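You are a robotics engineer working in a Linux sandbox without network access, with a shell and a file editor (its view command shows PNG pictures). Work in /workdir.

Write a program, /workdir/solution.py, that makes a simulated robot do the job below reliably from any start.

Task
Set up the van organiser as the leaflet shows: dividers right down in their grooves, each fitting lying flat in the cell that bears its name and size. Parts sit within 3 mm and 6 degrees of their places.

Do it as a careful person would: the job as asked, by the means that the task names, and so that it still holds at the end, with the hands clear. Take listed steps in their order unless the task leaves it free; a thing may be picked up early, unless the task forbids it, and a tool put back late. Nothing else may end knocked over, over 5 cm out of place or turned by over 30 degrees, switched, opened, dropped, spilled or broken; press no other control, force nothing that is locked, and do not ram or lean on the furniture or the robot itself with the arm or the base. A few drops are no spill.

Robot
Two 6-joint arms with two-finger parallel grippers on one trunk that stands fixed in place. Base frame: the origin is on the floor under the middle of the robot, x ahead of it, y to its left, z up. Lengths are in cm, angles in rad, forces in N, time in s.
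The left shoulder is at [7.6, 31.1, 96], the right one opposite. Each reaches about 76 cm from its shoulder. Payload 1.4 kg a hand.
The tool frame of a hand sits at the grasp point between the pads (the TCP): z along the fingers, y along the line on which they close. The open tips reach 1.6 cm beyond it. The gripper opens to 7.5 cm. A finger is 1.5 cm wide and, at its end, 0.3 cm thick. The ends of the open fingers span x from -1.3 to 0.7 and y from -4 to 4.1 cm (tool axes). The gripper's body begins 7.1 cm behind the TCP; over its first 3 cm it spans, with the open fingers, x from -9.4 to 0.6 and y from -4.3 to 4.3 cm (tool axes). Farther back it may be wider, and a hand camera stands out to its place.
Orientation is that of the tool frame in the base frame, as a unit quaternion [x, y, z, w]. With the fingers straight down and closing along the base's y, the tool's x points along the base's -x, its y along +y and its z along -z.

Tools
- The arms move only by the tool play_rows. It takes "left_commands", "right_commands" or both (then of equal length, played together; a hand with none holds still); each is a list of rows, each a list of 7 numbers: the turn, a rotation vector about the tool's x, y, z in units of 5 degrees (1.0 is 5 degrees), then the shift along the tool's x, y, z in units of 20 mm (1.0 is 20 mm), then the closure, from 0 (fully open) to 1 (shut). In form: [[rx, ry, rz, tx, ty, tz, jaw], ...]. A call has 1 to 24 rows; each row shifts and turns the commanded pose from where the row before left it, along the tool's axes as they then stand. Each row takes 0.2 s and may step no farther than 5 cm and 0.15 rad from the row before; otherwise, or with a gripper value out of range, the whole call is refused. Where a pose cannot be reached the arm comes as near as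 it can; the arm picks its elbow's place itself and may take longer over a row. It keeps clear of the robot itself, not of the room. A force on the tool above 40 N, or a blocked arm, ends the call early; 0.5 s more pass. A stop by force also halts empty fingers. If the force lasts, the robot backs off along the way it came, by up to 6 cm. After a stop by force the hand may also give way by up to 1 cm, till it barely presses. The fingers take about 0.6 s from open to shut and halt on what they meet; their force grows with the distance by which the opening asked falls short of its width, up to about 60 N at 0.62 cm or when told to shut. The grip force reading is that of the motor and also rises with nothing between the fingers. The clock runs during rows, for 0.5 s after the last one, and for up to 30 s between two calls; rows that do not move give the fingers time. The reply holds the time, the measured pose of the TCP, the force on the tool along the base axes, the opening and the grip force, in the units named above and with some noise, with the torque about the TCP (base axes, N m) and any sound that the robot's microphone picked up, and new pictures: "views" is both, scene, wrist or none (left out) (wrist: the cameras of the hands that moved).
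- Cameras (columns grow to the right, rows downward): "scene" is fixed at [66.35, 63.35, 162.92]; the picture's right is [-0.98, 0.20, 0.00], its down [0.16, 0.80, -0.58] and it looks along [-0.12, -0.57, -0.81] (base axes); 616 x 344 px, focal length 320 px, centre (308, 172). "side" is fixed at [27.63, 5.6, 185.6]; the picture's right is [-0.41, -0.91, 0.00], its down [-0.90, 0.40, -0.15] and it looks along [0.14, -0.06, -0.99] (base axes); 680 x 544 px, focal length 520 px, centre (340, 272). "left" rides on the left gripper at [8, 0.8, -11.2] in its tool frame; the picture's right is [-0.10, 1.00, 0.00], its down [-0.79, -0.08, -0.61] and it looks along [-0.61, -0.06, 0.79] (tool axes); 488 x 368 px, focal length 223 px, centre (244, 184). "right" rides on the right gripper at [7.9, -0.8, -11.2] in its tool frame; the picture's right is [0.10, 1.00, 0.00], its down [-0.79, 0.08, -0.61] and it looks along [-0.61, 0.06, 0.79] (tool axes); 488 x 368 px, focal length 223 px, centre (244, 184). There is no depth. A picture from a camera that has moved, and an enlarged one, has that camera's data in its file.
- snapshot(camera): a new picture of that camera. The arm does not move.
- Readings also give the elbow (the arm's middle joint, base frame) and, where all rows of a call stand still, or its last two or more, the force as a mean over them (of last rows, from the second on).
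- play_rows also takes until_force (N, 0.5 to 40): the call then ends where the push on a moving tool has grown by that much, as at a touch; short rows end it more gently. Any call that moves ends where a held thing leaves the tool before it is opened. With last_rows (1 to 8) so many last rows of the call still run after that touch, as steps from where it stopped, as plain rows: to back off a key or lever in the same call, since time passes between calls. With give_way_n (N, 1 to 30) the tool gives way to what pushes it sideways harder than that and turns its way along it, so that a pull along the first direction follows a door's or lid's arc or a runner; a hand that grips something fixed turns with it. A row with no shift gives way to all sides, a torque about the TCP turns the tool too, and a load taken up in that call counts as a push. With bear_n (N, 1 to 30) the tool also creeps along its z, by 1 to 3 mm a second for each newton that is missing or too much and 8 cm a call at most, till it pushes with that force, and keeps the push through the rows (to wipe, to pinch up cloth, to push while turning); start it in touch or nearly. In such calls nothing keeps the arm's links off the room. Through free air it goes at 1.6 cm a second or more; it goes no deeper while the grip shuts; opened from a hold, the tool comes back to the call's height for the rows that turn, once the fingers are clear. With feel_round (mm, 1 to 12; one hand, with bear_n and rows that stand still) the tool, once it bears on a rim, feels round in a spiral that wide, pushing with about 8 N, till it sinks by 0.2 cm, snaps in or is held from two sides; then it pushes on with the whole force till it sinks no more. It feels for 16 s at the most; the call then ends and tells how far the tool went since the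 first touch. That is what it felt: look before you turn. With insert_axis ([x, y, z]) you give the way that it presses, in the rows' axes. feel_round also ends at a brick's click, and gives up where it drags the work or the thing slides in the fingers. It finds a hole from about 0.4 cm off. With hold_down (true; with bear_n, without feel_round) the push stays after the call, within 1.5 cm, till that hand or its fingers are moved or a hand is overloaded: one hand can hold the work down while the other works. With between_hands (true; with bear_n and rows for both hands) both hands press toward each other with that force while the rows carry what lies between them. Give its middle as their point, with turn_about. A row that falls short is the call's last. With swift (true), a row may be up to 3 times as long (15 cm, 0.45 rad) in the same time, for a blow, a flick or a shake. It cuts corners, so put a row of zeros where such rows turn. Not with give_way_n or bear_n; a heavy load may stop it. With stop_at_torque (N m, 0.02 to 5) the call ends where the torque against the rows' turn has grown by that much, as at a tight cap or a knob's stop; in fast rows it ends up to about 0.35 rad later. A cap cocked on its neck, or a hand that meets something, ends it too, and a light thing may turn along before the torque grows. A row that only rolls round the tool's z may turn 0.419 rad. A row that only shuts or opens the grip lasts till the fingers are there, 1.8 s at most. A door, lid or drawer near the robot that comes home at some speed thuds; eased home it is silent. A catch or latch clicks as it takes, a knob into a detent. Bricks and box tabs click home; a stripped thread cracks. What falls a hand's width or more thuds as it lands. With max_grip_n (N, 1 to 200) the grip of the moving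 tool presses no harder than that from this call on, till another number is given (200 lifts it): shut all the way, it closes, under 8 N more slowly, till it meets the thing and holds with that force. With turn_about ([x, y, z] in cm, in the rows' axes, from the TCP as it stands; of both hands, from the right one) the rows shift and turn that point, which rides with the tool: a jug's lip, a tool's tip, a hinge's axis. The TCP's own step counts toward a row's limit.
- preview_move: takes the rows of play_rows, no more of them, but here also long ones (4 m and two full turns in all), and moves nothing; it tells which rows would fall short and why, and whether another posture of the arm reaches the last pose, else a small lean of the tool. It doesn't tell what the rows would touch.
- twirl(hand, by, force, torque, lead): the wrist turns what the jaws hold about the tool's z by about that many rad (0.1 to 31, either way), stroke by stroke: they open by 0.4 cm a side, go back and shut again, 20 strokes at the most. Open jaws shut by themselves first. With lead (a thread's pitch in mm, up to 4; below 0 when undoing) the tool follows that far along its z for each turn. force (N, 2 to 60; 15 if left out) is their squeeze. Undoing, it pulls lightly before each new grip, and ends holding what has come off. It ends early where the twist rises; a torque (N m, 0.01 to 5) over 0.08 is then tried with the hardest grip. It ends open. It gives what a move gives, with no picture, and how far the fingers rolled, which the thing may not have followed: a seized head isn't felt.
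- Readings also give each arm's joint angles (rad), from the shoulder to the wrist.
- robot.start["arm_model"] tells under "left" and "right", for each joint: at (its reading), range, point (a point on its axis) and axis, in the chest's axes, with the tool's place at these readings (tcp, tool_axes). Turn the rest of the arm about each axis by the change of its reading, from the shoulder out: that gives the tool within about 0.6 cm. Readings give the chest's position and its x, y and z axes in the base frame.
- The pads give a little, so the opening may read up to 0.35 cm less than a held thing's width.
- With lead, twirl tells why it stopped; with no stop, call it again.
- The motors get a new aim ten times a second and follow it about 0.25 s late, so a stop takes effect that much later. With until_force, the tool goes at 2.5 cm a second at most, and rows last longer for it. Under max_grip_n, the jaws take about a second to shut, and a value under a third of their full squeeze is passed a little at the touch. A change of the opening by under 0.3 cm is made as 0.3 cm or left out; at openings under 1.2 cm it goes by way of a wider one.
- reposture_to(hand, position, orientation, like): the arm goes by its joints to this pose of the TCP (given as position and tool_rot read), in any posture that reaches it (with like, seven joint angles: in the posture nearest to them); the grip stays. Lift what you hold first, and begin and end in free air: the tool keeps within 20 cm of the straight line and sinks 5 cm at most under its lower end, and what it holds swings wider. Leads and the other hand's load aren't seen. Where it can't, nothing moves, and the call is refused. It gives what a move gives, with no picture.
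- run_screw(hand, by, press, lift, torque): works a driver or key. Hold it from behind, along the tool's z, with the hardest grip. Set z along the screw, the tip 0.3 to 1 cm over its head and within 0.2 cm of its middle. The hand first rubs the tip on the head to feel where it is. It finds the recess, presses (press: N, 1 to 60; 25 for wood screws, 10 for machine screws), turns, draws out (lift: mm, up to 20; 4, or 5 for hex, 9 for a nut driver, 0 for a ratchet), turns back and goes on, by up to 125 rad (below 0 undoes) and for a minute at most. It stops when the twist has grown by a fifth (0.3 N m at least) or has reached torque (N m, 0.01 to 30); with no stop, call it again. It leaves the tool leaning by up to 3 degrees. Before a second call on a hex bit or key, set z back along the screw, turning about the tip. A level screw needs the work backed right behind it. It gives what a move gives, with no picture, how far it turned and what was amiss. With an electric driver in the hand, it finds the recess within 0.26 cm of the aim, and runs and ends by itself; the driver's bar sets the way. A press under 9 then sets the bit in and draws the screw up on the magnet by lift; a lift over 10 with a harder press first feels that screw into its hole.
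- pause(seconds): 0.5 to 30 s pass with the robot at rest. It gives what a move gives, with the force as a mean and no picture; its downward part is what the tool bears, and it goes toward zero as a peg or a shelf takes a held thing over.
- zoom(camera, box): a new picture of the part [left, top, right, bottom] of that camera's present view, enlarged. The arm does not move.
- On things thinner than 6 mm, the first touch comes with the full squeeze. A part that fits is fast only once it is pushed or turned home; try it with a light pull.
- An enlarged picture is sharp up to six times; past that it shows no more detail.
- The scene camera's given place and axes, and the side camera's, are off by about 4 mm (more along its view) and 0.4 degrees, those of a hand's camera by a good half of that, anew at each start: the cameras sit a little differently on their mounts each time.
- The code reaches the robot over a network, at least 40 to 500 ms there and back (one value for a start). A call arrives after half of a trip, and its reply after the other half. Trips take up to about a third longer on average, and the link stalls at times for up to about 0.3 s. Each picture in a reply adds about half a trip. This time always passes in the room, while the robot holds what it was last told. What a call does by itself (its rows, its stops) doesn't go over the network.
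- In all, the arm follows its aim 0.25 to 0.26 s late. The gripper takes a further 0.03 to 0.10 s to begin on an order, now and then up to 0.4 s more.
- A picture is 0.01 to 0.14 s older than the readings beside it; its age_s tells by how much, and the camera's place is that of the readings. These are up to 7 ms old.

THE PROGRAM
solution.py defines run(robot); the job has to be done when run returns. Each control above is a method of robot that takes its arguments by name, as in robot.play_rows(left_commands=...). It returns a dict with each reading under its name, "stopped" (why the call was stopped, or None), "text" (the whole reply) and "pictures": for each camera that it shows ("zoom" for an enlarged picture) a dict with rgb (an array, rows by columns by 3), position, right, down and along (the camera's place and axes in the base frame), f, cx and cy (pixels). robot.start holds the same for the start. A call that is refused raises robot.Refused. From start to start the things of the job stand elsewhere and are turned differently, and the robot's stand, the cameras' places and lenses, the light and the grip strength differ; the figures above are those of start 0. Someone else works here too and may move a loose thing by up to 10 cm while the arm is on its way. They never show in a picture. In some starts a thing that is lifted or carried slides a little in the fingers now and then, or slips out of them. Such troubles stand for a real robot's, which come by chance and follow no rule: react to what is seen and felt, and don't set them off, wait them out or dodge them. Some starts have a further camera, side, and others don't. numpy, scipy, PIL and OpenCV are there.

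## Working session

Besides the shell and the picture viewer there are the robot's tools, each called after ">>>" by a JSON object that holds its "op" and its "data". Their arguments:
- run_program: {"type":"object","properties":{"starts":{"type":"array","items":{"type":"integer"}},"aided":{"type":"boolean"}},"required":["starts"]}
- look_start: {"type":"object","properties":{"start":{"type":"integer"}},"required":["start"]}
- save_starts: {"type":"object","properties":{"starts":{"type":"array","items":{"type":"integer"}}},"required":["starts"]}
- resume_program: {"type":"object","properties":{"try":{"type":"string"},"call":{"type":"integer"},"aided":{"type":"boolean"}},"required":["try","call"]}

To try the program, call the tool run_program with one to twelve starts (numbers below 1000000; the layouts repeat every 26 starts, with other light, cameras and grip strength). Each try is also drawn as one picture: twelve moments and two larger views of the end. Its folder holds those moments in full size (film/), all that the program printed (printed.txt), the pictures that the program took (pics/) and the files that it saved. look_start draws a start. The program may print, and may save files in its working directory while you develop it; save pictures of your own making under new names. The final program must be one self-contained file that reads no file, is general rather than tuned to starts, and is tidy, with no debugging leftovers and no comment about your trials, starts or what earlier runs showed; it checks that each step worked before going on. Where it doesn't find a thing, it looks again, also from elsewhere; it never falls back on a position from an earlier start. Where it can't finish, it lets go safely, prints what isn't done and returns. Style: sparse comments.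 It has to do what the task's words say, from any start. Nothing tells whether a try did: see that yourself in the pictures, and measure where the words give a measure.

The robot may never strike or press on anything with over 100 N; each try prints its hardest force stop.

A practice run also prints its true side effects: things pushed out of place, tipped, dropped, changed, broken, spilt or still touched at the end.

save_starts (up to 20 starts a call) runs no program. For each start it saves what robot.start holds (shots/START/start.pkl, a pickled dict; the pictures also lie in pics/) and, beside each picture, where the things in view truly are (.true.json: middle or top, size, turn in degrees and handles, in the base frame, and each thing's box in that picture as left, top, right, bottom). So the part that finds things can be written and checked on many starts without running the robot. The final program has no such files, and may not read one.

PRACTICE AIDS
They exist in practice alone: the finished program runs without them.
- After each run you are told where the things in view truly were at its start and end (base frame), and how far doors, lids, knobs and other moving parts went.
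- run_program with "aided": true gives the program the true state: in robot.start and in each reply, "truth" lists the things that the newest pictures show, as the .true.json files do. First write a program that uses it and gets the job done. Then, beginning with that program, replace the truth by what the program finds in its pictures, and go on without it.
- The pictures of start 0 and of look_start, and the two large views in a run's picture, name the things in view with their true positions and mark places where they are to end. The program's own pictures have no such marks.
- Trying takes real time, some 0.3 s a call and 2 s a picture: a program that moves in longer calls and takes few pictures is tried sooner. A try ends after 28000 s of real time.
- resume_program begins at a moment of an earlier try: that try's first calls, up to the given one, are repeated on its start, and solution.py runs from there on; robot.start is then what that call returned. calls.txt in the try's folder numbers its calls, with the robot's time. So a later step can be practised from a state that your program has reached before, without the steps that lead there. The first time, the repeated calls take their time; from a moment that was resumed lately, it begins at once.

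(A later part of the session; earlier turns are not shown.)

```bash
cd /workdir; ls; ls src dev runs; wc -l src/*.py; cat src/a_base.py src/b_things.py
```

```text
dev
pics
runs
shots
solution.py
src
start0
view
dev:
__pycache__
aik.py
ba.py
cal.pkl
cal1.py
cal2.pkl
cal2.py
cal3.py
common.py
data.py
ed.py
h1.py
kin.py
log.txt
mont.py
ns.py
prof.py
rig.py
t1.py
t2.py
t3.py
t4.py
t5.py
t6.py
t7.py
t8.py
t9.py
trayfit0.py
vis0.py
wrap.py

runs:
003_start0
004_start0
005_start0
006_start0
006_start1
006_start6
007_start0
008_start6
009_start6
010_start6
011_start0
011_start12
011_start2
011_start25
011_start4
011_start9
012_start4
012_start9
013_start1
013_start17
013_start5
013_start9
014_start4
014_start9

src:
__pycache__
a_base.py
b_things.py
c_arm.py
d_view.py
dbgtool.py
e_find.py
f_plan.py
g_job.py
  138 src/a_base.py
  266 src/b_things.py
  196 src/c_arm.py
  249 src/d_view.py
   17 src/dbgtool.py
  243 src/e_find.py
  132 src/f_plan.py
  316 src/g_job.py
 1557 total
"""Sets up the van organiser: six dividers, then the large and the small fittings.

All places are in the tray's frame: origin under its middle, x to the far row, y to the left, cm.
"""
import functools
import itertools

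import cv2
import numpy as np
from scipy.ndimage import gaussian_filter1d
from scipy.optimize import linear_sum_assignment
from scipy.spatial.transform import Rotation

rad = np.radians
norm = np.linalg.norm
EX, EY, EZ = np.eye(3)
DOWN = np.diag([-1.0, 1.0, -1.0])


class Trouble(Exception):
    """A step did not work."""


# ---------------------------------------------------------------- geometry

def rot(v):
    v = np.array(v, float)
    return Rotation.from_rotvec(v.reshape(-1, 3)).as_matrix().reshape(v.shape[:-1] + (3, 3))


def rotvec(R):
    return Rotation.from_matrix(np.array(R).reshape(-1, 3, 3)).as_rotvec().reshape(R.shape[:-2] + (3,))


def frame(R=np.eye(3), p=(0, 0, 0)):
    R, p = np.asarray(R, float), np.asarray(p, float)
    T = np.zeros(np.broadcast_shapes(R.shape[:-2], p.shape[:-1]) + (4, 4))
    T[..., :3, :3], T[..., :3, 3], T[..., 3, 3] = R, p, 1
    return T


def flat(x, y, z, yaw=0.0):
    return frame(rot(EZ * yaw), (x, y, z))


def inv(T):
    R = np.swapaxes(T[..., :3, :3], -1, -2)
    return frame(R, -(R @ T[..., :3, 3:])[..., 0])


def twist(v):
    return frame(rot(v[..., 3:]), v[..., :3])


def untwist(T):
    return np.concatenate([T[..., :3, 3], rotvec(T[..., :3, :3])], -1)


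def moved(T, shift):
    return frame(T[..., :3, :3], T[..., :3, 3] + shift)


def apply(T, points):
    return points @ np.swapaxes(T[..., :3, :3], -1, -2) + T[..., None, :3, 3]


def unit(v):
    return v / np.maximum(norm(v, axis=-1, keepdims=True), 1e-9)


def dot(a, b):
    return (a * b).sum(-1)


def between(A, B, t):
    """Poses on the straight way from A to B."""
    t = np.asarray(t, float)[..., None]
    turn = rotvec(A[:3, :3].T @ B[:3, :3])
    return frame(A[:3, :3] @ rot(t * turn), A[:3, 3] + t * (B[:3, 3] - A[:3, 3]))


def gap(A, B):
    """Distance and angle between poses."""
    d = untwist(inv(A) @ B)
    return norm(d[..., :3], axis=-1), norm(d[..., 3:], axis=-1)


def box_distance(points, box):
    d = np.maximum(box[0] - points, points - box[1])
    return norm(np.maximum(d, 0), axis=-1) + np.minimum(d.max(-1), 0)


# ---------------------------------------------------------------- the arm's links

UPPER, FORE, BEND, WRIST = 26.4, np.hypot(6, 24.5), np.arctan2(6, 24.5), 7.4
LIMITS = np.array([[-2.58, 3.01], [-1.53, 2.05], [0.42, 3.05], [-1.535, 1.535], [0.04, 3.1], [-2.059, 2.059]])


def radial(angle):
    c, s = np.cos(angle), np.sin(angle)
    return np.stack([c, s, 0 * c], -1), np.stack([-s, c, 0 * c], -1)


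def forward(q, side):
    """Tool pose in the base frame; side is 1 for the left arm and -1 for the right."""
    out, across = radial(-side * q[..., 0])
    _, q2, q3, q4, q5, q6 = np.moveaxis(q, -1, 0)[..., None]

    def link(angle):
        return out * np.sin(angle) + EZ * np.cos(angle)

    pitch = q2 + q3 + q4
    wrist = [6, 30 * side, 96] + 2 * out + UPPER * link(q2) + FORE * link(q2 + q3 - BEND) + WRIST * link(pitch)
    z = link(pitch) * np.sin(q5) - side * np.cos(q5) * across
    x = link(pitch + np.pi / 2)
    x = x * np.cos(q6) - side * np.cross(z, x) * np.sin(q6)
    return frame(np.stack([x, np.cross(z, x), z], -1), wrist + 16.63 * z + 4.4 * x)


def inverse(T, side):
    x, z = T[..., :3, 0], T[..., :3, 2]
    wrist = T[..., :3, 3] - 16.63 * z - 4.4 * x - [6, 30 * side, 96]
    yaw = np.arctan2(wrist[..., 1], wrist[..., 0])
    out, across = radial(yaw)
    pitch = np.arctan2(dot(z, out), z[..., 2]) % (2 * np.pi)
    r = dot(wrist, out) - 2 - WRIST * np.sin(pitch)
    h = wrist[..., 2] - WRIST * np.cos(pitch)
    elbow = np.arccos(np.clip((r * r + h * h - UPPER ** 2 - FORE ** 2) / (2 * UPPER * FORE), -1, 1))
    q2 = np.arctan2(r, h) - np.arctan2(FORE * np.sin(elbow), UPPER + FORE * np.cos(elbow))
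    x0 = out * np.cos(pitch)[..., None] - EZ * np.sin(pitch)[..., None]
    q5 = np.arccos(np.clip(-side * dot(z, across), -1, 1))
    q6 = -side * np.arctan2(dot(np.cross(x0, x), z), dot(x0, x))
    return np.stack([-side * yaw, q2, elbow + BEND, pitch - q2 - elbow - BEND, q5, q6], -1)


def joint_room(q):
    return np.minimum(q - LIMITS[:, 0], LIMITS[:, 1] - q).min(-1)

from a_base import *  #DEV

# ---------------------------------------------------------------- the things and the hand

HALF_X, HALF_Y, RIM, FLOOR, ROW = 10.24, 18.28, 3.98, 0.4, 5.05
WALLS = np.array([[[-10.25, -18.3, 0], [-9.95, 18.3, 4]], [[9.95, -18.3, 0], [10.25, 18.3, 4]],
                  [[-0.15, -18.3, 0], [0.15, 18.3, 4]],
                  [[-10.25, 18, 0], [10.25, 18.3, 4]], [[-10.25, -18.3, 0], [10.25, -18, 4]]])
BOARD = np.array([[-17, -42.5, -9], [15, 42.5, 0]])
TABLE = np.array([[-21.3, -56, -9], [60, 90, -1.2]])
BENCH = np.array([[-21.3, -56], [45, 50]])
NEIGHBOURS = np.array([[5.5, 47.5, -2], [60, 90, 5]])
RACK_X, RACK_Y = -8.5, 23 + 3.4 * np.arange(6)
RAILS = np.array([[[RACK_X - 3, y + d - 0.25, -1], [RACK_X + 3, y + d + 0.25, 1.2]] for y in RACK_Y for d in (-0.4, 0.4)])
TRAY_HEIGHT = 73.2

# Cells of the far row as y and half width of the printed outline; the near row is its mirror image.
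CELLS = {'cross': (12, 5.26), 'tee': (1.5, 3.775), 'elbow': (-7.5, 3.775), 'coupling': (-15, 2.312)}
FAR_GROOVES, NEAR_GROOVES = (6, -3, -12), (12, 3, -6)

# A finger in the tool's frame, level by level: z, least x, most x, thickness.
FINGER = np.array([[1.6, -0.6, 0.65, 0.3], [0.75, -1.3, 0.7, 0.4], [-0.3, -2.1, 0.75, 0.55], [-1.5, -3.3, 0.8, 0.85],
                   [-2.9, -4.6, 0.85, 1.4], [-4.2, -6.3, 0.9, 2.05], [-5.3, -9.6, 0.95, 2.5], [-6.8, -9.6, 1.0, 2.5]])
PLAY = 0.8  # the least by which the fingers open wider than a part


def finger_corners(width, side):
    return np.array([[[x, side * (width / 2 + y), z] for x in (x0, x1) for y in (0, thick)]
                     for z, x0, x1, thick in FINGER])


def shut_hand():
    """Balls that fill the hand, as x, y, z, radius and the side of the finger that they belong to."""
    balls = [(8.1, 0, -11.5, 1.4, 0), (5.5, 0, -12, 1.0, 0), (3.7, 0, -12, 1.0, 0), (1.5, 0, -12, 1.4, 0)]
    balls += [(-4.4, 0, z, r, 0) for z, r in ((-10.5, 3.4), (-13.5, 3.6), (-17, 4.2), (-21, 4.5))]
    balls += [(x, y, -7.7, 1.3, 0) for x in np.linspace(-8.5, -0.3, 5) for y in np.linspace(-3.5, 3.5, 4)]
    for z in (1.45, 0.95, 0.4, -0.2, -0.8, -1.5, -2.2, -2.9, -3.7, -4.6, -5.6):
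        x0, x1, thick = (np.interp(-z, -FINGER[:, 0], FINGER[:, k]) for k in (1, 2, 3))
        for x in np.linspace(x0 + thick / 2, x1 - thick / 2, int((x1 - x0) / (0.3 + 0.6 * thick)) + 1):
            balls += [(x, side * thick / 2, z, thick / 2, side) for side in (1, -1)]
    return np.array(balls)


SHUT_HAND = shut_hand()


def hand_balls(width, side=0):
    balls = SHUT_HAND[:, :4] + np.multiply.outer(np.minimum(width, 7.5) / 2, np.outer(SHUT_HAND[:, 4], (0, 1, 0, 0)))
    balls[..., 0, 1] = 0.8 * side
    return balls


class Solid:
    """A box, or a cylinder along its x."""

    def __init__(self, pose, half, cylinder=False):
        self.pose, self.half, self.cylinder = pose, np.array(half, float), cylinder
        self.bounds = pose[:3, 3] + np.outer((-1, 1), np.abs(pose[:3, :3]) @ self.half)

    @staticmethod
    def upright(box):
        box = np.array(box, float)
        return Solid(frame(p=box.mean(0)), (box[1] - box[0]) / 2)

    def distance(self, points):
        d = np.abs((points - self.pose[:3, 3]) @ self.pose[:3, :3])
        d = np.c_[d[:, 0], np.hypot(d[:, 1], d[:, 2])] - self.half[:2] if self.cylinder else d - self.half
        return norm(np.maximum(d, 0), axis=1) + np.minimum(d.max(1), 0)

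    def outline(self):
        """Points whose hull is the solid."""
        if self.cylinder:
            a = np.arange(16) * np.pi / 8
            points = np.c_[np.repeat([-1, 1], 16), np.tile(np.cos(a), 2), np.tile(np.sin(a), 2)]
        else:
            points = np.array(list(itertools.product((-1, 1), repeat=3)))
        return apply(self.pose, points * self.half)


def clearance(solids, poses, balls, enough=2.0):
    """The least distance between the solids and the balls, for each pose of the balls."""
    points = apply(poses, balls[..., :3])
    shape = points.shape[:2]
    points, radius = points.reshape(-1, 3), np.broadcast_to(balls[..., 3], shape).ravel()
    least = np.full(len(points), enough)
    low, high = (points - (radius + enough)[:, None]).T.copy(), (points + (radius + enough)[:, None]).T.copy()
    span = low.min(1, initial=np.inf), high.max(1, initial=-np.inf)
    for solid in solids:
        (x0, y0, _), (x1, y1, top) = solid.bounds
        if (solid.bounds[1] > span[0]).all() and (solid.bounds[0] < span[1]).all():
            near = np.nonzero((low[2] < top) & (low[0] < x1) & (high[0] > x0) & (low[1] < y1) & (high[1] > y0))[0]
            least[near] = np.minimum(least[near], solid.distance(points[near]) - radius[near])
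    return least.reshape(shape).min(1)


def ray_meets(solids, points, way, steps):
    probes = (points[:, None] + steps[:, None] * way[:, None]).reshape(-1, 3)
    return np.min([s.distance(probes) for s in solids], 0).reshape(len(points), len(steps)).min(1) < -0.02


class Grasps:
    """Poses of the tool on a part, the way out of each, the width held and a cost."""

    def __init__(self, pose, away, width, cost):
        self.pose, self.away, self.width, self.cost = pose, away, width, cost

    def __getitem__(self, i):
        return Grasps(self.pose[i], self.away[i], self.width[i], self.cost[i])


def tool_turn(yaw, pitch, roll=0.0):
    return rot(np.multiply.outer(roll, EX)) @ rot(np.multiply.outer(yaw, EZ)) @ rot(np.multiply.outer(pitch, -EY)) @ DOWN


def grid(*axes):
    return np.array(list(itertools.product(*axes)), float).T


class Fitting:
    """A press fitting. Its origin is where its arms meet; they lie in its xy plane."""

    ARMS = {'cross': (0, 90, 180, 270), 'tee': (0, 90, 270), 'elbow': (0, 270), 'coupling': (0, 180)}
    RING = {'cross': 2.285, 'tee': 2.085, 'elbow': 2.04, 'coupling': 1.135}  # how far out a sleeve's dark line lies

    def __init__(self, kind, size):
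        self.kind, self.size, self.name = kind, size, f'{kind} {size}'
        self.radius, self.waist, length = (1.298, 1.13, 1.667) if size == 22 else (0.965, 0.85, 1.512)
        self.ring = self.RING[kind]
        self.sleeve = self.ring - 0.66, self.ring + length
        self.reach = self.sleeve[1] + 0.15
        self.arms = rot(np.outer(rad(self.ARMS[kind]), EZ))
        tips = self.arms[:, :, 0] * self.reach
        self.middle = (np.maximum(tips.max(0), self.radius) + np.minimum(tips.min(0), -self.radius)) / 2
        self.balls = np.array([[*(s * arm[:, 0]), self.radius + 0.1] for arm in self.arms
                               for s in np.linspace(0.3, self.reach - 0.6, 4)])
        self.turns = frame(self.arms if kind == 'cross' else self.arms[:1])
        if kind == 'coupling':
            self.turns = frame(np.array([arm @ rot(EX * a) for arm in self.arms for a in rad((0, -14, 14, -28, 28))]))
        row = 1 if size == 22 else -1
        self.target = moved(flat(row * ROW, row * CELLS[kind][0], FLOOR + self.radius), -self.middle)
        self.pose = None
        self.grasps = self.sample_grasps()

    def solids(self, pose):
        solids = []
        for arm in self.arms:
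            start = 0.3 if self.kind == 'elbow' else 0
            for a, b, r in ((self.sleeve[0] - 0.12, self.sleeve[1], self.radius), (start, self.reach, self.waist)):
                solids.append(Solid(pose @ frame(arm, arm[:, 0] * (a + b) / 2), ((b - a) / 2, r, r), True))
        if self.kind == 'elbow':
            solids.append(Solid(pose @ flat(0.25, -0.25, 0, rad(45)), (0.6, self.waist, self.waist), True))
        return solids

    def edges(self, pose, eye):
        """Visible edge points, with direction, outward side and kind: 0 outline, 1 step, 2 dark line."""
        rows = []
        (inner, outer), r = self.sleeve, self.radius
        for arm in pose[:3, :3] @ self.arms:
            axis, origin = arm[:, 0], pose[:3, 3]
            across = (eye - origin) - dot(eye - origin, axis) * axis
            front, side = unit(across), unit(np.cross(axis, across))
            limb = np.arccos(min(0.9, r / norm(across)))
            for s, a in itertools.product(np.linspace(inner + 0.25, outer - 0.15, 8), (limb, -limb)):
                n = front * np.cos(a) + side * np.sin(a)
                rows.append(np.r_[origin + s * axis + r * n, axis, n, 0])
            open_end = dot(eye - origin - outer * axis, axis) > 0
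            for a in np.linspace(-np.pi, np.pi, 30, endpoint=False):
                n, along = front * np.cos(a) + side * np.sin(a), side * np.cos(a) - front * np.sin(a)
                facing = abs(a) < limb
                if facing or open_end:
                    rows.append(np.r_[origin + outer * axis + r * n, along, axis + 0.3 * n * (not facing), facing and open_end])
                if abs(a) < limb - 0.3:
                    rows.append(np.r_[origin + self.ring * axis + r * n, along, axis, 2])
        rows = np.array(rows)
        solids, way = self.solids(pose), unit(eye - rows[:, :3])
        hidden = ray_meets(solids, rows[:, :3], way, np.arange(0.3, 8, 0.4))
        backed = ray_meets(solids, rows[:, :3] + 0.2 * rows[:, 6:9], -way, np.arange(-0.4, 8, 0.4))
        rows[(rows[:, 9] == 0) & backed, 9] = 1
        rows = rows[~hidden]
        return rows[:, :3], rows[:, 3:6], rows[:, 6:9], rows[:, 9]

    @staticmethod
    def colour(view):
        return view.grey

    def upright(self, pose):
        """The same place, with a coupling rolled so that its z points up."""
        if self.kind != 'coupling':
            return pose
        x, y = pose[:3, 0], unit(np.cross(EZ, pose[:3, 0]))
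        return frame(np.c_[x, y, np.cross(x, y)], pose[:3, 3])

    def sample_grasps(self, count=9000):
        """Across a sleeve or, for some, along an arm from its end to the end or the back opposite."""
        rng = np.random.default_rng(0)
        pitch, roll = rad(rng.uniform(-35, 78, count)), rad(rng.normal(0, 14, count)).clip(-0.62, 0.62)
        back, depth = rng.uniform(0.55, 1.9, count), rng.uniform(0.2, 0.8, count)
        k = rng.integers(len(self.arms), size=count)
        arms = self.arms[k]
        point = arms[:, :, 0] * (self.reach - back)[:, None]
        width = np.full(count, 2 * self.radius)
        cost = 5 * roll ** 2 + 3 * (back - 1.3) ** 2
        if self.kind != 'cross':
            end = rng.random(count) < 0.25
            along = self.arms[k * (self.kind == 'elbow')][end, :, 0]
            behind = self.reach if self.kind == 'coupling' else self.waist
            point[end], width[end] = along * (self.reach - behind) / 2, self.reach + behind
            if self.kind == 'elbow':
                point[end] += 0.5 * self.arms[1 - k[end], :, 0]
            arms[end] = self.arms[k * (self.kind == 'elbow')][end] @ rot(EZ * np.pi / 2)
            roll[end] *= 0.35
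            cost[end] = 2.5 + 1.5 * (self.kind == 'elbow') + 50 * roll[end] ** 2
        R = arms @ tool_turn(np.pi * rng.integers(2, size=count), pitch, roll)
        away = (arms @ rot(np.outer(roll, EX)))[:, :, 2]
        tips = point - away * (depth - 0.5 * np.abs(np.sin(pitch)))[:, None]
        pose = frame(R, tips - 1.5 * R[:, :, 2])
        lever = norm(point - self.arms[:, :, 0].mean(0) * self.reach * 0.55, axis=1)
        room = clearance(self.solids(np.eye(4)), pose, hand_balls(width + PLAY))
        cost += (pitch - 0.1) ** 2 + 0.15 * lever + 6 * (depth - 0.65) ** 2 + 2 * np.exp(-np.maximum(room, 0) / 0.12)
        return Grasps(pose, away, width, cost)[room > 0.08]


class Divider:
    """A plate along its x, upright when its z is."""

    HALF = np.array([4.85, 0.1, 1.8])
    name, kind = 'divider', 'divider'
    middle = np.zeros(3)
    turns = frame(rot([[0, 0, 0], [0, 0, np.pi]]))
    balls = np.array([[x, 0, z, 0.5] for x in np.linspace(-4.5, 4.5, 9) for z in (-1.4, 0, 1.4)])

    def __init__(self, pose):
        self.pose, self.target = pose, None
        flip, pitch, x = grid((0, np.pi), rad(np.arange(-10, 51, 4)), np.arange(-3, 3.1, 1))
        R = tool_turn(flip, pitch)
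        tip = np.c_[x, 0 * x, 0 * x + self.HALF[2] - 1.25]
        cost = (pitch - 0.15) ** 2 + 0.06 * x ** 2
        self.grasps = Grasps(frame(R, tip - 1.6 * R[:, :, 2]), np.tile(EZ, (len(x), 1)), 0 * x + 0.2, cost)

    def solids(self, pose):
        return [Solid(pose, self.HALF)]

    def edges(self, pose, eye):
        """Points of the outline (kind 0) and of the corners between lit faces (1), with direction and outward side."""
        rows, local = [], apply(inv(pose), eye[None])[0]
        for k, a, b in itertools.product(range(3), (1, -1), (1, -1)):
            along, u, v = np.roll(np.eye(3), -k, 0) * [[1], [a], [b]]
            facing = [local @ n > abs(n) @ self.HALF for n in (u, v)]
            if any(facing) and (k == 1 or not all(facing)):
                for s in np.linspace(-0.9, 0.9, (12, 8, 6)[k]) * (0.5 if k == 1 else 1):
                    rows.append(np.r_[(s * along + u + v) * self.HALF, along, u + v * (not all(facing)), all(facing)])
        rows, R = np.array(rows), pose[:3, :3]
        return apply(pose, rows[:, :3]), rows[:, 3:6] @ R.T, rows[:, 6:9] @ R.T, rows[:, 9]

    @staticmethod
    def colour(view):
        return view.yellow

    @staticmethod
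    def upright(pose):
        return pose


def groove(row, y):
    return flat(row * ROW, y, FLOOR + Divider.HALF[2])
```

```bash
cd /workdir; cat src/c_arm.py src/d_view.py
```

```text
from a_base import *  #DEV

# ---------------------------------------------------------------- one arm

class Calibration:
    """Where the tool truly is for given joint readings, learnt from pictures of the tray."""

    # Base in the tray's frame, camera mount, joint zeros, backlash, sag.
    SPREAD = np.r_[[1.5] * 3, rad([0.4, 0.4, 3]), [0.25] * 3, [rad(0.25)] * 3,
                   [rad(2.5)] * 6, [rad(0.06)] * 6, [rad(0.4)] * 3]
    USUAL = np.r_[np.zeros(18), rad([-0.15, -0.07, -0.01, -0.08, -0.17, -0.13, 0.1, 0.15, 0.4])]

    def __init__(self, side, base, mount):
        self.side, self.base0, self.mount0 = side, base, mount
        self.params = self.USUAL
        self.sights = []
        self.local = None

    @property
    def mount(self):
        return self.mount0 @ twist(self.params[6:12])

    @staticmethod
    def offsets(p, q, lean):
        a = np.sin(np.cumsum(q[..., 1:4], -1) - [0, BEND, 0]) * [0.7, 0.6, 0.3]
        load = np.cumsum(a[..., ::-1], -1)[..., ::-1] - [1.0, 0.7, 0.1]
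        return p[..., 12:18] + p[..., 18:24] * lean + (p[..., 24:27] * load) @ np.eye(6)[1:4]

    def offset(self, q, lean):
        d = self.offsets(self.params, q, lean)
        if self.local:
            d = d + self.local[1] * np.exp(-dot(q - self.local[0], q - self.local[0]) / 0.2)[..., None]
        return d

    def tool(self, q, lean=0):
        return self.base0 @ twist(self.params[:6]) @ forward(q + self.offset(q, lean), self.side)

    def joints(self, T, lean=0):
        q = inverse(inv(self.base0 @ twist(self.params[:6])) @ T, self.side)
        return q - self.offset(q - self.params[12:18], lean)

    def cameras(self, p, q, lean):
        tool = forward(q + self.offsets(p, q, lean), self.side)
        return self.base0 @ twist(p[..., :6]) @ tool @ self.mount0 @ twist(p[..., 6:12])

    def learn(self, q, lean, camera, covariance):
        self.sights.append((q, lean, camera, covariance))
        q, lean, camera, covariance = map(np.array, zip(*self.sights))
        steps = np.r_[np.zeros((1, len(self.SPREAD))), np.diag(self.SPREAD) * 1e-3]
        weight = np.ones(len(q))
        for _ in range(3):
            miss = untwist(inv(camera) @ self.cameras((self.params + steps)[:, None], q, lean))
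            J = np.moveaxis(miss[1:] - miss[0], 0, -1) * 1e3
            play = J[..., 12:18] / self.SPREAD[12:18] * rad(0.12)
            trust = np.linalg.inv(covariance + play @ np.swapaxes(play, 1, 2))
            W = trust * weight[:, None, None]
            H = np.einsum('nia,nij,njb->ab', J, W, J, optimize=True) + np.eye(len(self.SPREAD))
            step = -np.linalg.solve(H, np.einsum('nia,nij,nj->a', J, W, miss[0]) + (self.params - self.USUAL) / self.SPREAD)
            self.params = self.params + step * self.SPREAD
            rest = miss[0] + J @ step
            weight = 1 / (1 + np.einsum('ni,nij,nj->n', rest, trust, rest) / 30)
        pull = trust[-1] @ rest[-1]
        self.local = q[-1], -rad(0.12) * play[-1].T @ pull
        return pull


class Arm:
    """Moves in joint space and leads each joint by as much as its friction holds it back."""

    def __init__(self, robot, name, base):
        self.robot, self.name = robot, name
        self.side = 1 if name == 'left' else -1
        self.closure = 0.0
        self.load, self.grip = None, None
        self.lag = rad([[-0.3, -2.1, -0.9, -1.3, -1.1, -0.9], [0.3, 1.4, 0.9, 1.15, 1.1, 0.9]])
        self.lean = np.zeros(6)
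        self.q = None
        self.read(robot.start)
        self.home, self.aim = self.q, self.q
        mount = inv(forward(self.q, self.side)) @ camera_pose(robot.start['pictures'][name])
        self.model = Calibration(self.side, base, mount)

    def read(self, reply):
        R = Rotation.from_quat(reply[self.name + '_tool_rot']).as_matrix()
        q = inverse(frame(R, reply[self.name + '_position']), self.side)
        if self.q is not None:
            self.lean = np.clip(self.lean + (q - self.q) / rad(0.25), -1, 1)
        self.q, self.width, self.reply = q, reply[self.name + '_gripper_width'], reply

    @property
    def tool(self):
        return self.model.tool(self.q, self.lean)

    @property
    def shoulder(self):
        return apply(self.model.base0, np.array([[6, 30 * self.side, 96]]))[0]

    def joints(self, T):
        return self.model.joints(T, self.lean)

    def carry(self):
        if self.load:
            self.load.pose = self.tool @ self.grip

    def send(self, aims, rest=1, **options):
        """Plays rows through the given joint aims. Returns False if they were cut short."""
        rows, pose = [], forward(self.aim, self.side)
        for aim in np.clip(np.reshape(aims, (-1, 6)), LIMITS[:, 0] + 0.004, LIMITS[:, 1] - 0.004):
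            far, turn = gap(pose, forward(aim, self.side))
            count = int(max(far / 4.2, turn / 0.13)) + 1
            for goal in forward(np.linspace(self.aim, aim, count + 1)[1:], self.side):
                d = untwist(inv(pose) @ goal)
                rows.append([*map(float, np.r_[np.degrees(d[3:]) / 5, d[:3] / 2]), self.closure])
                pose = goal
            self.aim = aim
        rows += [[0.0] * 6 + [self.closure]] * rest
        for i in range(0, len(rows), 24):
            reply = self.robot.play_rows(**{self.name + '_commands': rows[i:i + 24]}, **options)
            self.read(reply)
            if reply['stopped'] or any('out of reach' in key for key in reply):
                dbg('STOP', self.name, reply['stopped'], [k for k in reply if 'reach' in k])  #DBG
                self.aim = self.q
                return False
        return True

    def follow(self, path, free=True, **options):
        """Goes through the joint readings in path, one to a row."""
        path = np.vstack([self.q, path])
        middle, half = self.lag.mean(0), (self.lag[1] - self.lag[0]) / 2
        push = np.clip((self.aim - self.q - middle) / half, -1, 1)
        aims = []
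        for a, b in zip(path, path[1:]):
            new = np.clip(push + (b - a) / rad(0.06), -1, 1)
            if not aims and np.abs(new - push).max() > 0.5:
                aims.append(a + middle + half * np.clip(new, np.minimum(push, -0.7), np.maximum(push, 0.7)))
            push = new
            aims.append(b + middle + half * push)
        done = self.send(aims, **options)
        if done and free:
            lag = self.aim - self.q
            for k, sign in enumerate((-1, 1)):
                went = (sign * (self.q - path[0]) > rad(0.4)) & (sign * push > 0.99)
                self.lag[k] += 0.4 * went * np.clip(lag - self.lag[k], -rad(1), rad(1))
        return done

    def line(self, goal, step=1.0, **options):
        start = self.tool
        far, turn = gap(start, goal)
        count = int(max(far, turn * 20) / step) + 1
        return self.follow(self.joints(between(start, goal, np.arange(1, count + 1) / count)), **options)

    def swing(self, q, **options):
        far, turn = gap(forward(self.q, self.side), forward(q, self.side))
        count = int(max(far / 2.6, turn / 0.09, np.abs(q - self.q).max() / 0.1)) + 3
        t = (1 - np.cos(np.pi * np.arange(1, count + 1) / count)) / 2
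        return self.follow(self.q + t[:, None] * (q - self.q), **options)

    def open_to(self, width, rest=2, **options):
        self.closure = float(np.clip(1 - width / 7.5, 0, 1))
        return self.send([], rest, **options)

    def nudge(self, goal, point, slack):
        """One small correction of the tool's point towards goal, by as few joints as will do.

        slack is the error that does not matter: along x, y, z and about them. Returns the error that was left.
        """
        poses = self.model.tool(self.q + np.r_[np.zeros((1, 6)), np.eye(6) * 1e-4], self.lean)
        miss = np.c_[apply(goal, point[None]) - apply(poses, point[None])[:, 0],
                     rotvec(goal[:3, :3] @ np.swapaxes(poses[:, :3, :3], 1, 2))] / slack
        if np.abs(miss[0]).max() < 1:
            return True
        J = (miss[0] - miss[1:]).T / 1e-4
        sets = np.array(list(itertools.product((0, 1), repeat=6))[1:])
        A = J * sets[:, None]
        At = np.swapaxes(A, 1, 2)
        dq = np.linalg.solve(At @ A + np.eye(6) * 100, (At @ miss[0])[..., None])[..., 0]
        scatter = ((J * rad(0.17)) ** 2).sum(0)
        cost = ((miss[0] - dq @ J.T) ** 2).sum(1) + sets @ (0.6 * scatter + 0.03)
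        cost += 1e3 * (joint_room(self.q + dq) < 0.005)
        best = cost.argmin()
        dq, used = dq[best], sets[best] > 0
        band = self.lag.mean(0) + np.outer([-0.4, 0.4], self.lag[1] - self.lag[0])
        lag = np.where(used, dq + np.where(dq > 0, self.lag[1], self.lag[0]), np.clip(self.aim - self.q, *band))
        stuck = used & (np.sign(dq) * (self.aim - self.q - lag) > -rad(0.1))
        lag = np.where(stuck, self.aim - self.q + np.sign(dq) * rad(0.12), lag)
        self.send([self.q + lag], 0)
        return False

    def settle(self, goal, point=np.zeros(3), slack=(0.1, 0.1, 0.15, 0.03, 0.03, 0.02), tries=10):
        return any(self.nudge(goal, point, np.array(slack)) for _ in range(tries))


def camera_pose(picture):
    U, _, V = np.linalg.svd(np.c_[picture['right'], picture['down'], picture['along']])
    return frame(U @ V, picture['position'])

from c_arm import *  #DEV
from b_things import *  #DEV

# ---------------------------------------------------------------- pictures

def sample(image, uv):
    """Interpolated values of an image at any array of pixel places."""
    places = (np.clip(uv, -9, 9000).reshape(-1, 2) - 0.5).astype(np.float32)
    padded = np.r_[places, np.zeros((1000 - len(places) % 1000, 2), np.float32)].reshape(-1, 1000, 2)
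    values = cv2.remap(image, padded, None, cv2.INTER_LINEAR, borderMode=cv2.BORDER_REPLICATE)
    return values.reshape(-1, *image.shape[2:])[:len(places)].reshape(uv.shape[:-1] + image.shape[2:])


def paint(mask, uv, value=1):
    hull = cv2.convexHull(np.round(np.clip(uv - 0.5, -4000, 4000) * 8).astype(np.int32))
    cv2.fillConvexPoly(mask, hull, value, shift=3)


class View:
    """A picture, the pose of its camera and the pixels that the robot's own hand covers."""

    def __init__(self, picture, pose, mount=None, width=0.0, tray=np.eye(4)):
        self.rgb = picture['rgb'].astype(np.float32)
        self.f, self.centre = picture['f'], np.array([picture['cx'], picture['cy']])
        self.size = np.array(self.rgb.shape[1::-1])
        self.pose, self.mount, self.tray = pose, mount, tray
        self.covered = np.zeros(self.rgb.shape[:2], np.float32)
        if mount is not None:
            for side in (1, -1):
                corners = finger_corners(width, side)
                for part in zip(corners, corners[1:]):
                    paint(self.covered, self.project(np.vstack(part), mount))
            body = np.array(list(itertools.product((-10, 1.6), (-5.5, 5.5), (-6.6, -9))))
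            paint(self.covered, self.project(body, mount))
            self.covered[int(max(0, self.centre[1] + 0.42 * self.f)):] = 1
            grow = int(self.f * 0.015) * 2 + 1
            self.covered = cv2.dilate(self.covered, np.ones((grow, grow)))

    @property
    def eye(self):
        return self.pose[:3, 3]

    def project(self, points, pose=None):
        local = apply(inv(self.pose if pose is None else pose), points)
        return local[..., :2] / np.maximum(local[..., 2:], 0.5) * self.f + self.centre

    def shows(self, points, border=3):
        uv = self.project(points)
        inside = ((uv > border) & (uv < self.size - border)).all(-1) & ((points - self.eye) @ self.pose[:3, 2] > 2)
        return inside & (sample(self.covered, uv) < 0.1)

    def rays(self):
        u, v = np.meshgrid(*[(np.arange(n) + 0.5 - c) / self.f for n, c in zip(self.size, self.centre)])
        return np.stack([u, v, 0 * u + 1], -1) @ self.pose[:3, :3].T

    def ground(self, z):
        """Where each pixel's ray meets the level z."""
        return self.eye[:2] + self.rays[..., :2] * (z - self.eye[2]) / np.minimum(self.rays[..., 2:], -1e-3)

    def tint(self):
        """Log of red and of blue over green."""
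        level = np.log(cv2.GaussianBlur(self.rgb, (0, 0), max(0.6, self.f / 600)) + 2)
        return level[..., ::2] - level[..., 1:2]

    def grounds(self):
        """For wood, table and tray: how far each pixel lies outside it, and its tint there in this light."""
        top, foot, rim = self.ground(0), self.ground(TABLE[1, 2]), self.ground(RIM)
        outer = np.outer((-1, 1), (HALF_X, HALF_Y))
        tray = np.minimum(*[box_distance((xy - self.tray[:2, 3]) @ self.tray[:2, :2], outer) for xy in (top, rim)])
        board = np.minimum(box_distance(top, BOARD[:, :2]), box_distance(foot, BOARD[:, :2]))
        outside = np.maximum(board, -tray), np.maximum(-board, box_distance(foot, BENCH)), tray
        few = np.s_[2::4, 2::4]
        tint, behind = self.tint[few], (foot[few][..., 0] > 16) & (np.abs(foot[few][..., 1]) < 36)
        zones = [(d[few] < -0.4) & (self.covered[few] < 0.1) for d in outside]
        usual = np.array([[0.16, -0.29], [-0.1, -0.14], [-0.19, 0.24]])
        pure = [tint[zone & ~behind & (norm(tint - c, axis=-1) < 0.16)] for zone, c in zip(zones, usual)]
        share = np.array([len(p) / behind.size for p in pure])
        found = np.array([np.median(p, 0) if len(p) else c for p, c in zip(pure, usual)])
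        cast = (share * [1, 1, 0.2]) @ (found - usual) / (share @ [1, 1, 0.2] + 0.005)
        blur = 0.4 * self.f / self.eye[2]
        tints = []
        for zone, c, near in zip(zones, np.where(share[:, None] > 0.04, found, usual + cast), (0.06, 0.045, 0.12)):
            local = c
            for _ in range(4):
                w = np.float32(zone & (norm(tint - local, axis=-1) < near))[..., None]
                total = cv2.GaussianBlur(np.dstack([w * tint, w]), (0, 0), blur)
                wide = ((w * tint).sum((0, 1)) + 30 * c) / (w.sum() + 30)
                local = (total[..., :2] + 0.02 * wide) / (total[..., 2:] + 0.02)
            tints.append(cv2.resize(np.float32(local), tuple(map(int, self.size))))
        return outside, tints

    def grey(self):
        """From 1 where a pixel is grey to -1 where it is the ground that should be there; 0 where that is unknown."""
        outside, (wood, green, blue) = self.grounds
        unlike = [((self.tint - wood) @ [-0.4, 0.92] - 0.06) / 0.04,
                  ((self.tint - green) @ [0.93, 0.36] - 0.045) / 0.03,
                  ((self.tint - blue) @ [0.5, -0.87] - 0.17) / 0.08]
        grey = np.min([np.where(d < 0.5, u, 1) for d, u in zip(outside, unlike)], 0)
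        grey = np.minimum(grey, (self.tint[..., 1] - wood[..., 1] + 0.15) / 0.05).clip(-1, 1)
        known = (box_distance(self.ground(TABLE[1, 2]), BENCH) < -0.3) & (self.covered < 0.1)
        return np.float32(grey * known)

    def yellow(self):
        """From 1 where a pixel has the dividers' colour to -1 where it hasn't; 0 where the hand covers it."""
        yellow = np.minimum(-0.75 - self.tint[..., 1], self.tint[..., 0] - 0.05) / 0.1
        return np.float32(yellow.clip(-1, 1) * (self.covered < 0.1))

    def blueness(self):
        rgb = cv2.GaussianBlur(self.rgb, (0, 0), 0.7)
        blue = rgb[..., 2] - rgb[..., 0] > 0.2 * rgb[..., 2] + 3
        return 2 * cv2.morphologyEx(blue.astype(np.float32), cv2.MORPH_CLOSE, np.ones((3, 3))) - 1


def behind_boxes(points, eye, boxes, margin=0.1):
    way = eye - points
    way = np.where(np.abs(way) < 1e-9, 1e-9, way)[..., None, :]
    a = (boxes[:, 0] - margin - points[..., None, :]) / way
    b = (boxes[:, 1] + margin - points[..., None, :]) / way
    enter, leave = np.minimum(a, b).max(-1), np.maximum(a, b).min(-1)
    return ((leave > enter) & (leave > 0) & (enter < 1)).any(-1)


def profiles(image, uv, normal, steps, length=1.5):
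    """Pixel values along each normal, averaged along the edge."""
    along = normal[:, ::-1] * [1, -1]
    return sample(image, uv[:, None, None] + steps[:, None, None] * normal[:, None, None]
                  + np.linspace(-length, length, 4)[:, None] * along[:, None, None]).mean(2)


def best_peak(response, gate, steps, reach):
    """The place and the strength of the best peak near the middle of each row."""
    inner = response[:, 1:-1]
    peaks = (inner >= response[:, :-2]) & (inner > response[:, 2:])
    score = np.where(peaks, gate[:, 1:-1], 0) * np.exp(-0.5 * (steps[1:-1] / reach) ** 2)
    i, k = np.arange(len(score)), score.argmax(1) + 1
    a, b, c = response[i, k - 1], response[i, k], response[i, k + 1]
    return steps[k] + (steps[1] - steps[0]) * np.clip((a - c) / (2 * (a - 2 * b + c) - 1e-9), -1, 1), score.max(1)


# ---------------------------------------------------------------- the tray in a picture

def tray_lines():
    """Points on the printed outlines (kind 0), the rim (1) and the foot (2), with direction and outward side."""
    rows = []

    def add(a, b, kind, out=(0, 0, 0)):
        a, b = np.array(a, float), np.array(b, float)
        count = int(norm(b - a) / (0.5 if kind else 0.35))
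        rows.extend(np.r_[a + (b - a) * (i + 0.5) / count, unit(b - a), out, kind] for i in range(count))

    for row, (y, half), s in itertools.product((1, -1), CELLS.values(), (1, -1)):
        x, y, z = row * ROW, row * y, FLOOR + 0.02
        add((x + s * 3.974, y - half + 0.35, z), (x + s * 3.974, y + half - 0.35, z), 0)
        add((x - 3.62, y + s * half, z), (x + 3.62, y + s * half, z), 0)
    for s, (z, kind) in itertools.product((1, -1), ((RIM - 0.015, 1), (0.04, 2))):
        add((s * HALF_X, -HALF_Y, z), (s * HALF_X, HALF_Y, z), kind, (s, 0, 0))
        add((-HALF_X, s * HALF_Y, z), (HALF_X, s * HALF_Y, z), kind, (0, s, 0))
    rows = np.array(rows)
    return rows[:, :3], rows[:, 3:6], rows[:, 6:9], rows[:, 9]


TRAY_POINTS, TRAY_ALONG, TRAY_OUT, TRAY_KIND = tray_lines()


def tray_outline(eye):
    facing = dot(unit(eye - TRAY_POINTS), TRAY_OUT)
    return ((TRAY_KIND == 1) & (facing < -0.02)) | ((TRAY_KIND == 2) & (facing > 0.02))


def rough_tray(views):
    """The blue rectangle in views posed in the base frame: the tray's pose and how well it matched."""
    x, y = np.meshgrid(np.arange(10, 100, 0.5), np.arange(-65, 65, 0.5), indexing='ij')
    points = np.stack([x, y, 0 * x + TRAY_HEIGHT + RIM / 2], -1)
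    seen = [v.shows(points) * (1 if v.mount is None else 0.3) for v in views]
    blue = sum(w * sample(v.blueness(), v.project(points)) for v, w in zip(views, seen)) / (sum(seen) + 0.1)
    best = (-1, None)
    for yaw in rad(np.arange(-30, 31, 2)):
        u, v = np.meshgrid(*[np.arange(-28, 28.1, 0.5)] * 2, indexing='ij')
        out = box_distance(np.stack([u, v], -1) @ rot(EZ * yaw)[:2, :2], np.outer((-1, 1), (HALF_X, HALF_Y)))
        kernel = np.where(out < 0, 1.0, -1.0 * (out < 5))
        match = cv2.filter2D(blue, -1, kernel / np.abs(kernel).sum(), borderType=cv2.BORDER_CONSTANT)
        i = np.unravel_index(match.argmax(), match.shape)
        if match[i] > best[0]:
            best = match[i], flat(x[i], y[i], TRAY_HEIGHT, yaw)
    return best[1], best[0]


def search_tray(view, rng):
    """Moves the view's pose, by some centimetres and degrees, till the tray's outline fits roughly."""
    blue = cv2.GaussianBlur(view.blueness() * (1 - view.covered), (0, 0), 2)
    blue[[0, -1]], blue[:, [0, -1]] = 0, 0
    edge = tray_outline(view.eye)
    points = np.r_[(TRAY_POINTS - 0.7 * TRAY_OUT)[edge], (TRAY_POINTS + 0.7 * TRAY_OUT)[edge]]
    sign = np.repeat([1, -1], edge.sum())
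    spread = np.r_[1.2, 1.2, 1.0, 0.07, 0.07, 0.07]
    mean, covariance = np.zeros(6), np.diag(spread ** 2)
    for _ in range(10):
        guesses = rng.multivariate_normal(mean, covariance, 1000)
        score = sample(blue, view.project(points, view.pose @ twist(guesses))) @ sign
        elite = guesses[np.argsort(1.5 * dot(guesses, guesses / spread ** 2) - score)[:80]]
        mean, covariance = elite.mean(0), np.cov(elite.T) * 1.4
    view.pose = view.pose @ twist(mean)


def fit_tray(view, boxes=WALLS, reaches=(7, 4, 2, 2)):
    """Refines the view's pose on the tray's lines. Returns its covariance, or None if the lines are not there."""
    bright = view.rgb @ np.float32([0.7, 0.3, 0])
    warm = view.rgb @ np.float32([1, 0, -1])
    start = view.pose
    for reach in reaches:
        use = np.where(TRAY_KIND == 0, ~behind_boxes(TRAY_POINTS, view.eye, boxes, 0.15), tray_outline(view.eye))
        use &= view.shows(TRAY_POINTS, 4)
        if use.sum() < 40:
            break
        points, printed = TRAY_POINTS[use], TRAY_KIND[use] == 0
        uv = view.project(points)
        normal = unit(view.project(points + 0.01 * TRAY_ALONG[use]) - uv)[:, ::-1] * [-1, 1]
        normal *= np.where(dot(view.project(points + 0.01 * TRAY_OUT[use]) - uv, normal) < 0, -1, 1)[:, None]
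        w = int(max(3, round(0.24 * view.f / np.median(norm(points - view.eye, axis=1)))))
        steps = np.arange(-2 * reach - w - 1, 2 * reach + w + 2) * 0.5
        a = gaussian_filter1d(profiles(bright, uv, normal, steps), w / 3)
        b = gaussian_filter1d(profiles(warm, uv, normal, steps), 1.2)
        rise = b[:, w + 2:len(steps) - w + 2] - b[:, w - 2:len(steps) - w - 2]
        line = a[:, w:-w] - (a[:, :-2 * w] + a[:, 2 * w:]) / 2
        gate = a[:, w:-w] - np.maximum(a[:, :-2 * w], a[:, 2 * w:])
        shift, strength = best_peak(np.where(printed[:, None], line, rise), np.where(printed[:, None], gate, rise),
                                    steps[w:-w], reach)
        found = uv + shift[:, None] * normal
        for _ in range(4):
            local = apply(inv(view.pose), points)
            miss = dot(found - view.project(points), normal)
            g = view.f / local[:, 2:] * np.c_[normal, -dot(normal, local[:, :2]) / local[:, 2]]
            J = np.c_[-g, np.cross(g, local)]
            weight = (strength > 8) * np.where(printed, 1, 0.5) / (1 + (miss / (0.2 * reach)) ** 2) ** 2
            H = J.T @ (J * weight[:, None]) + np.diag([1, 1, 1, 300, 300, 300])
            view.pose = view.pose @ twist(np.linalg.solve(H, J.T @ (weight * miss)))
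    else:
        good = (strength > 8) & (np.abs(miss) < 0.5)
        view.quality = np.array([good[printed].sum(), printed.sum(), good.sum(), len(good)])  #DBG
        if good[printed].sum() > max(30, 0.5 * printed.sum()):
            return np.linalg.inv(H) * weight.sum() / 30 * 0.2 ** 2 + np.diag([0.01] * 3 + [0.0005] * 3) ** 2
    view.pose = start
    return None
```

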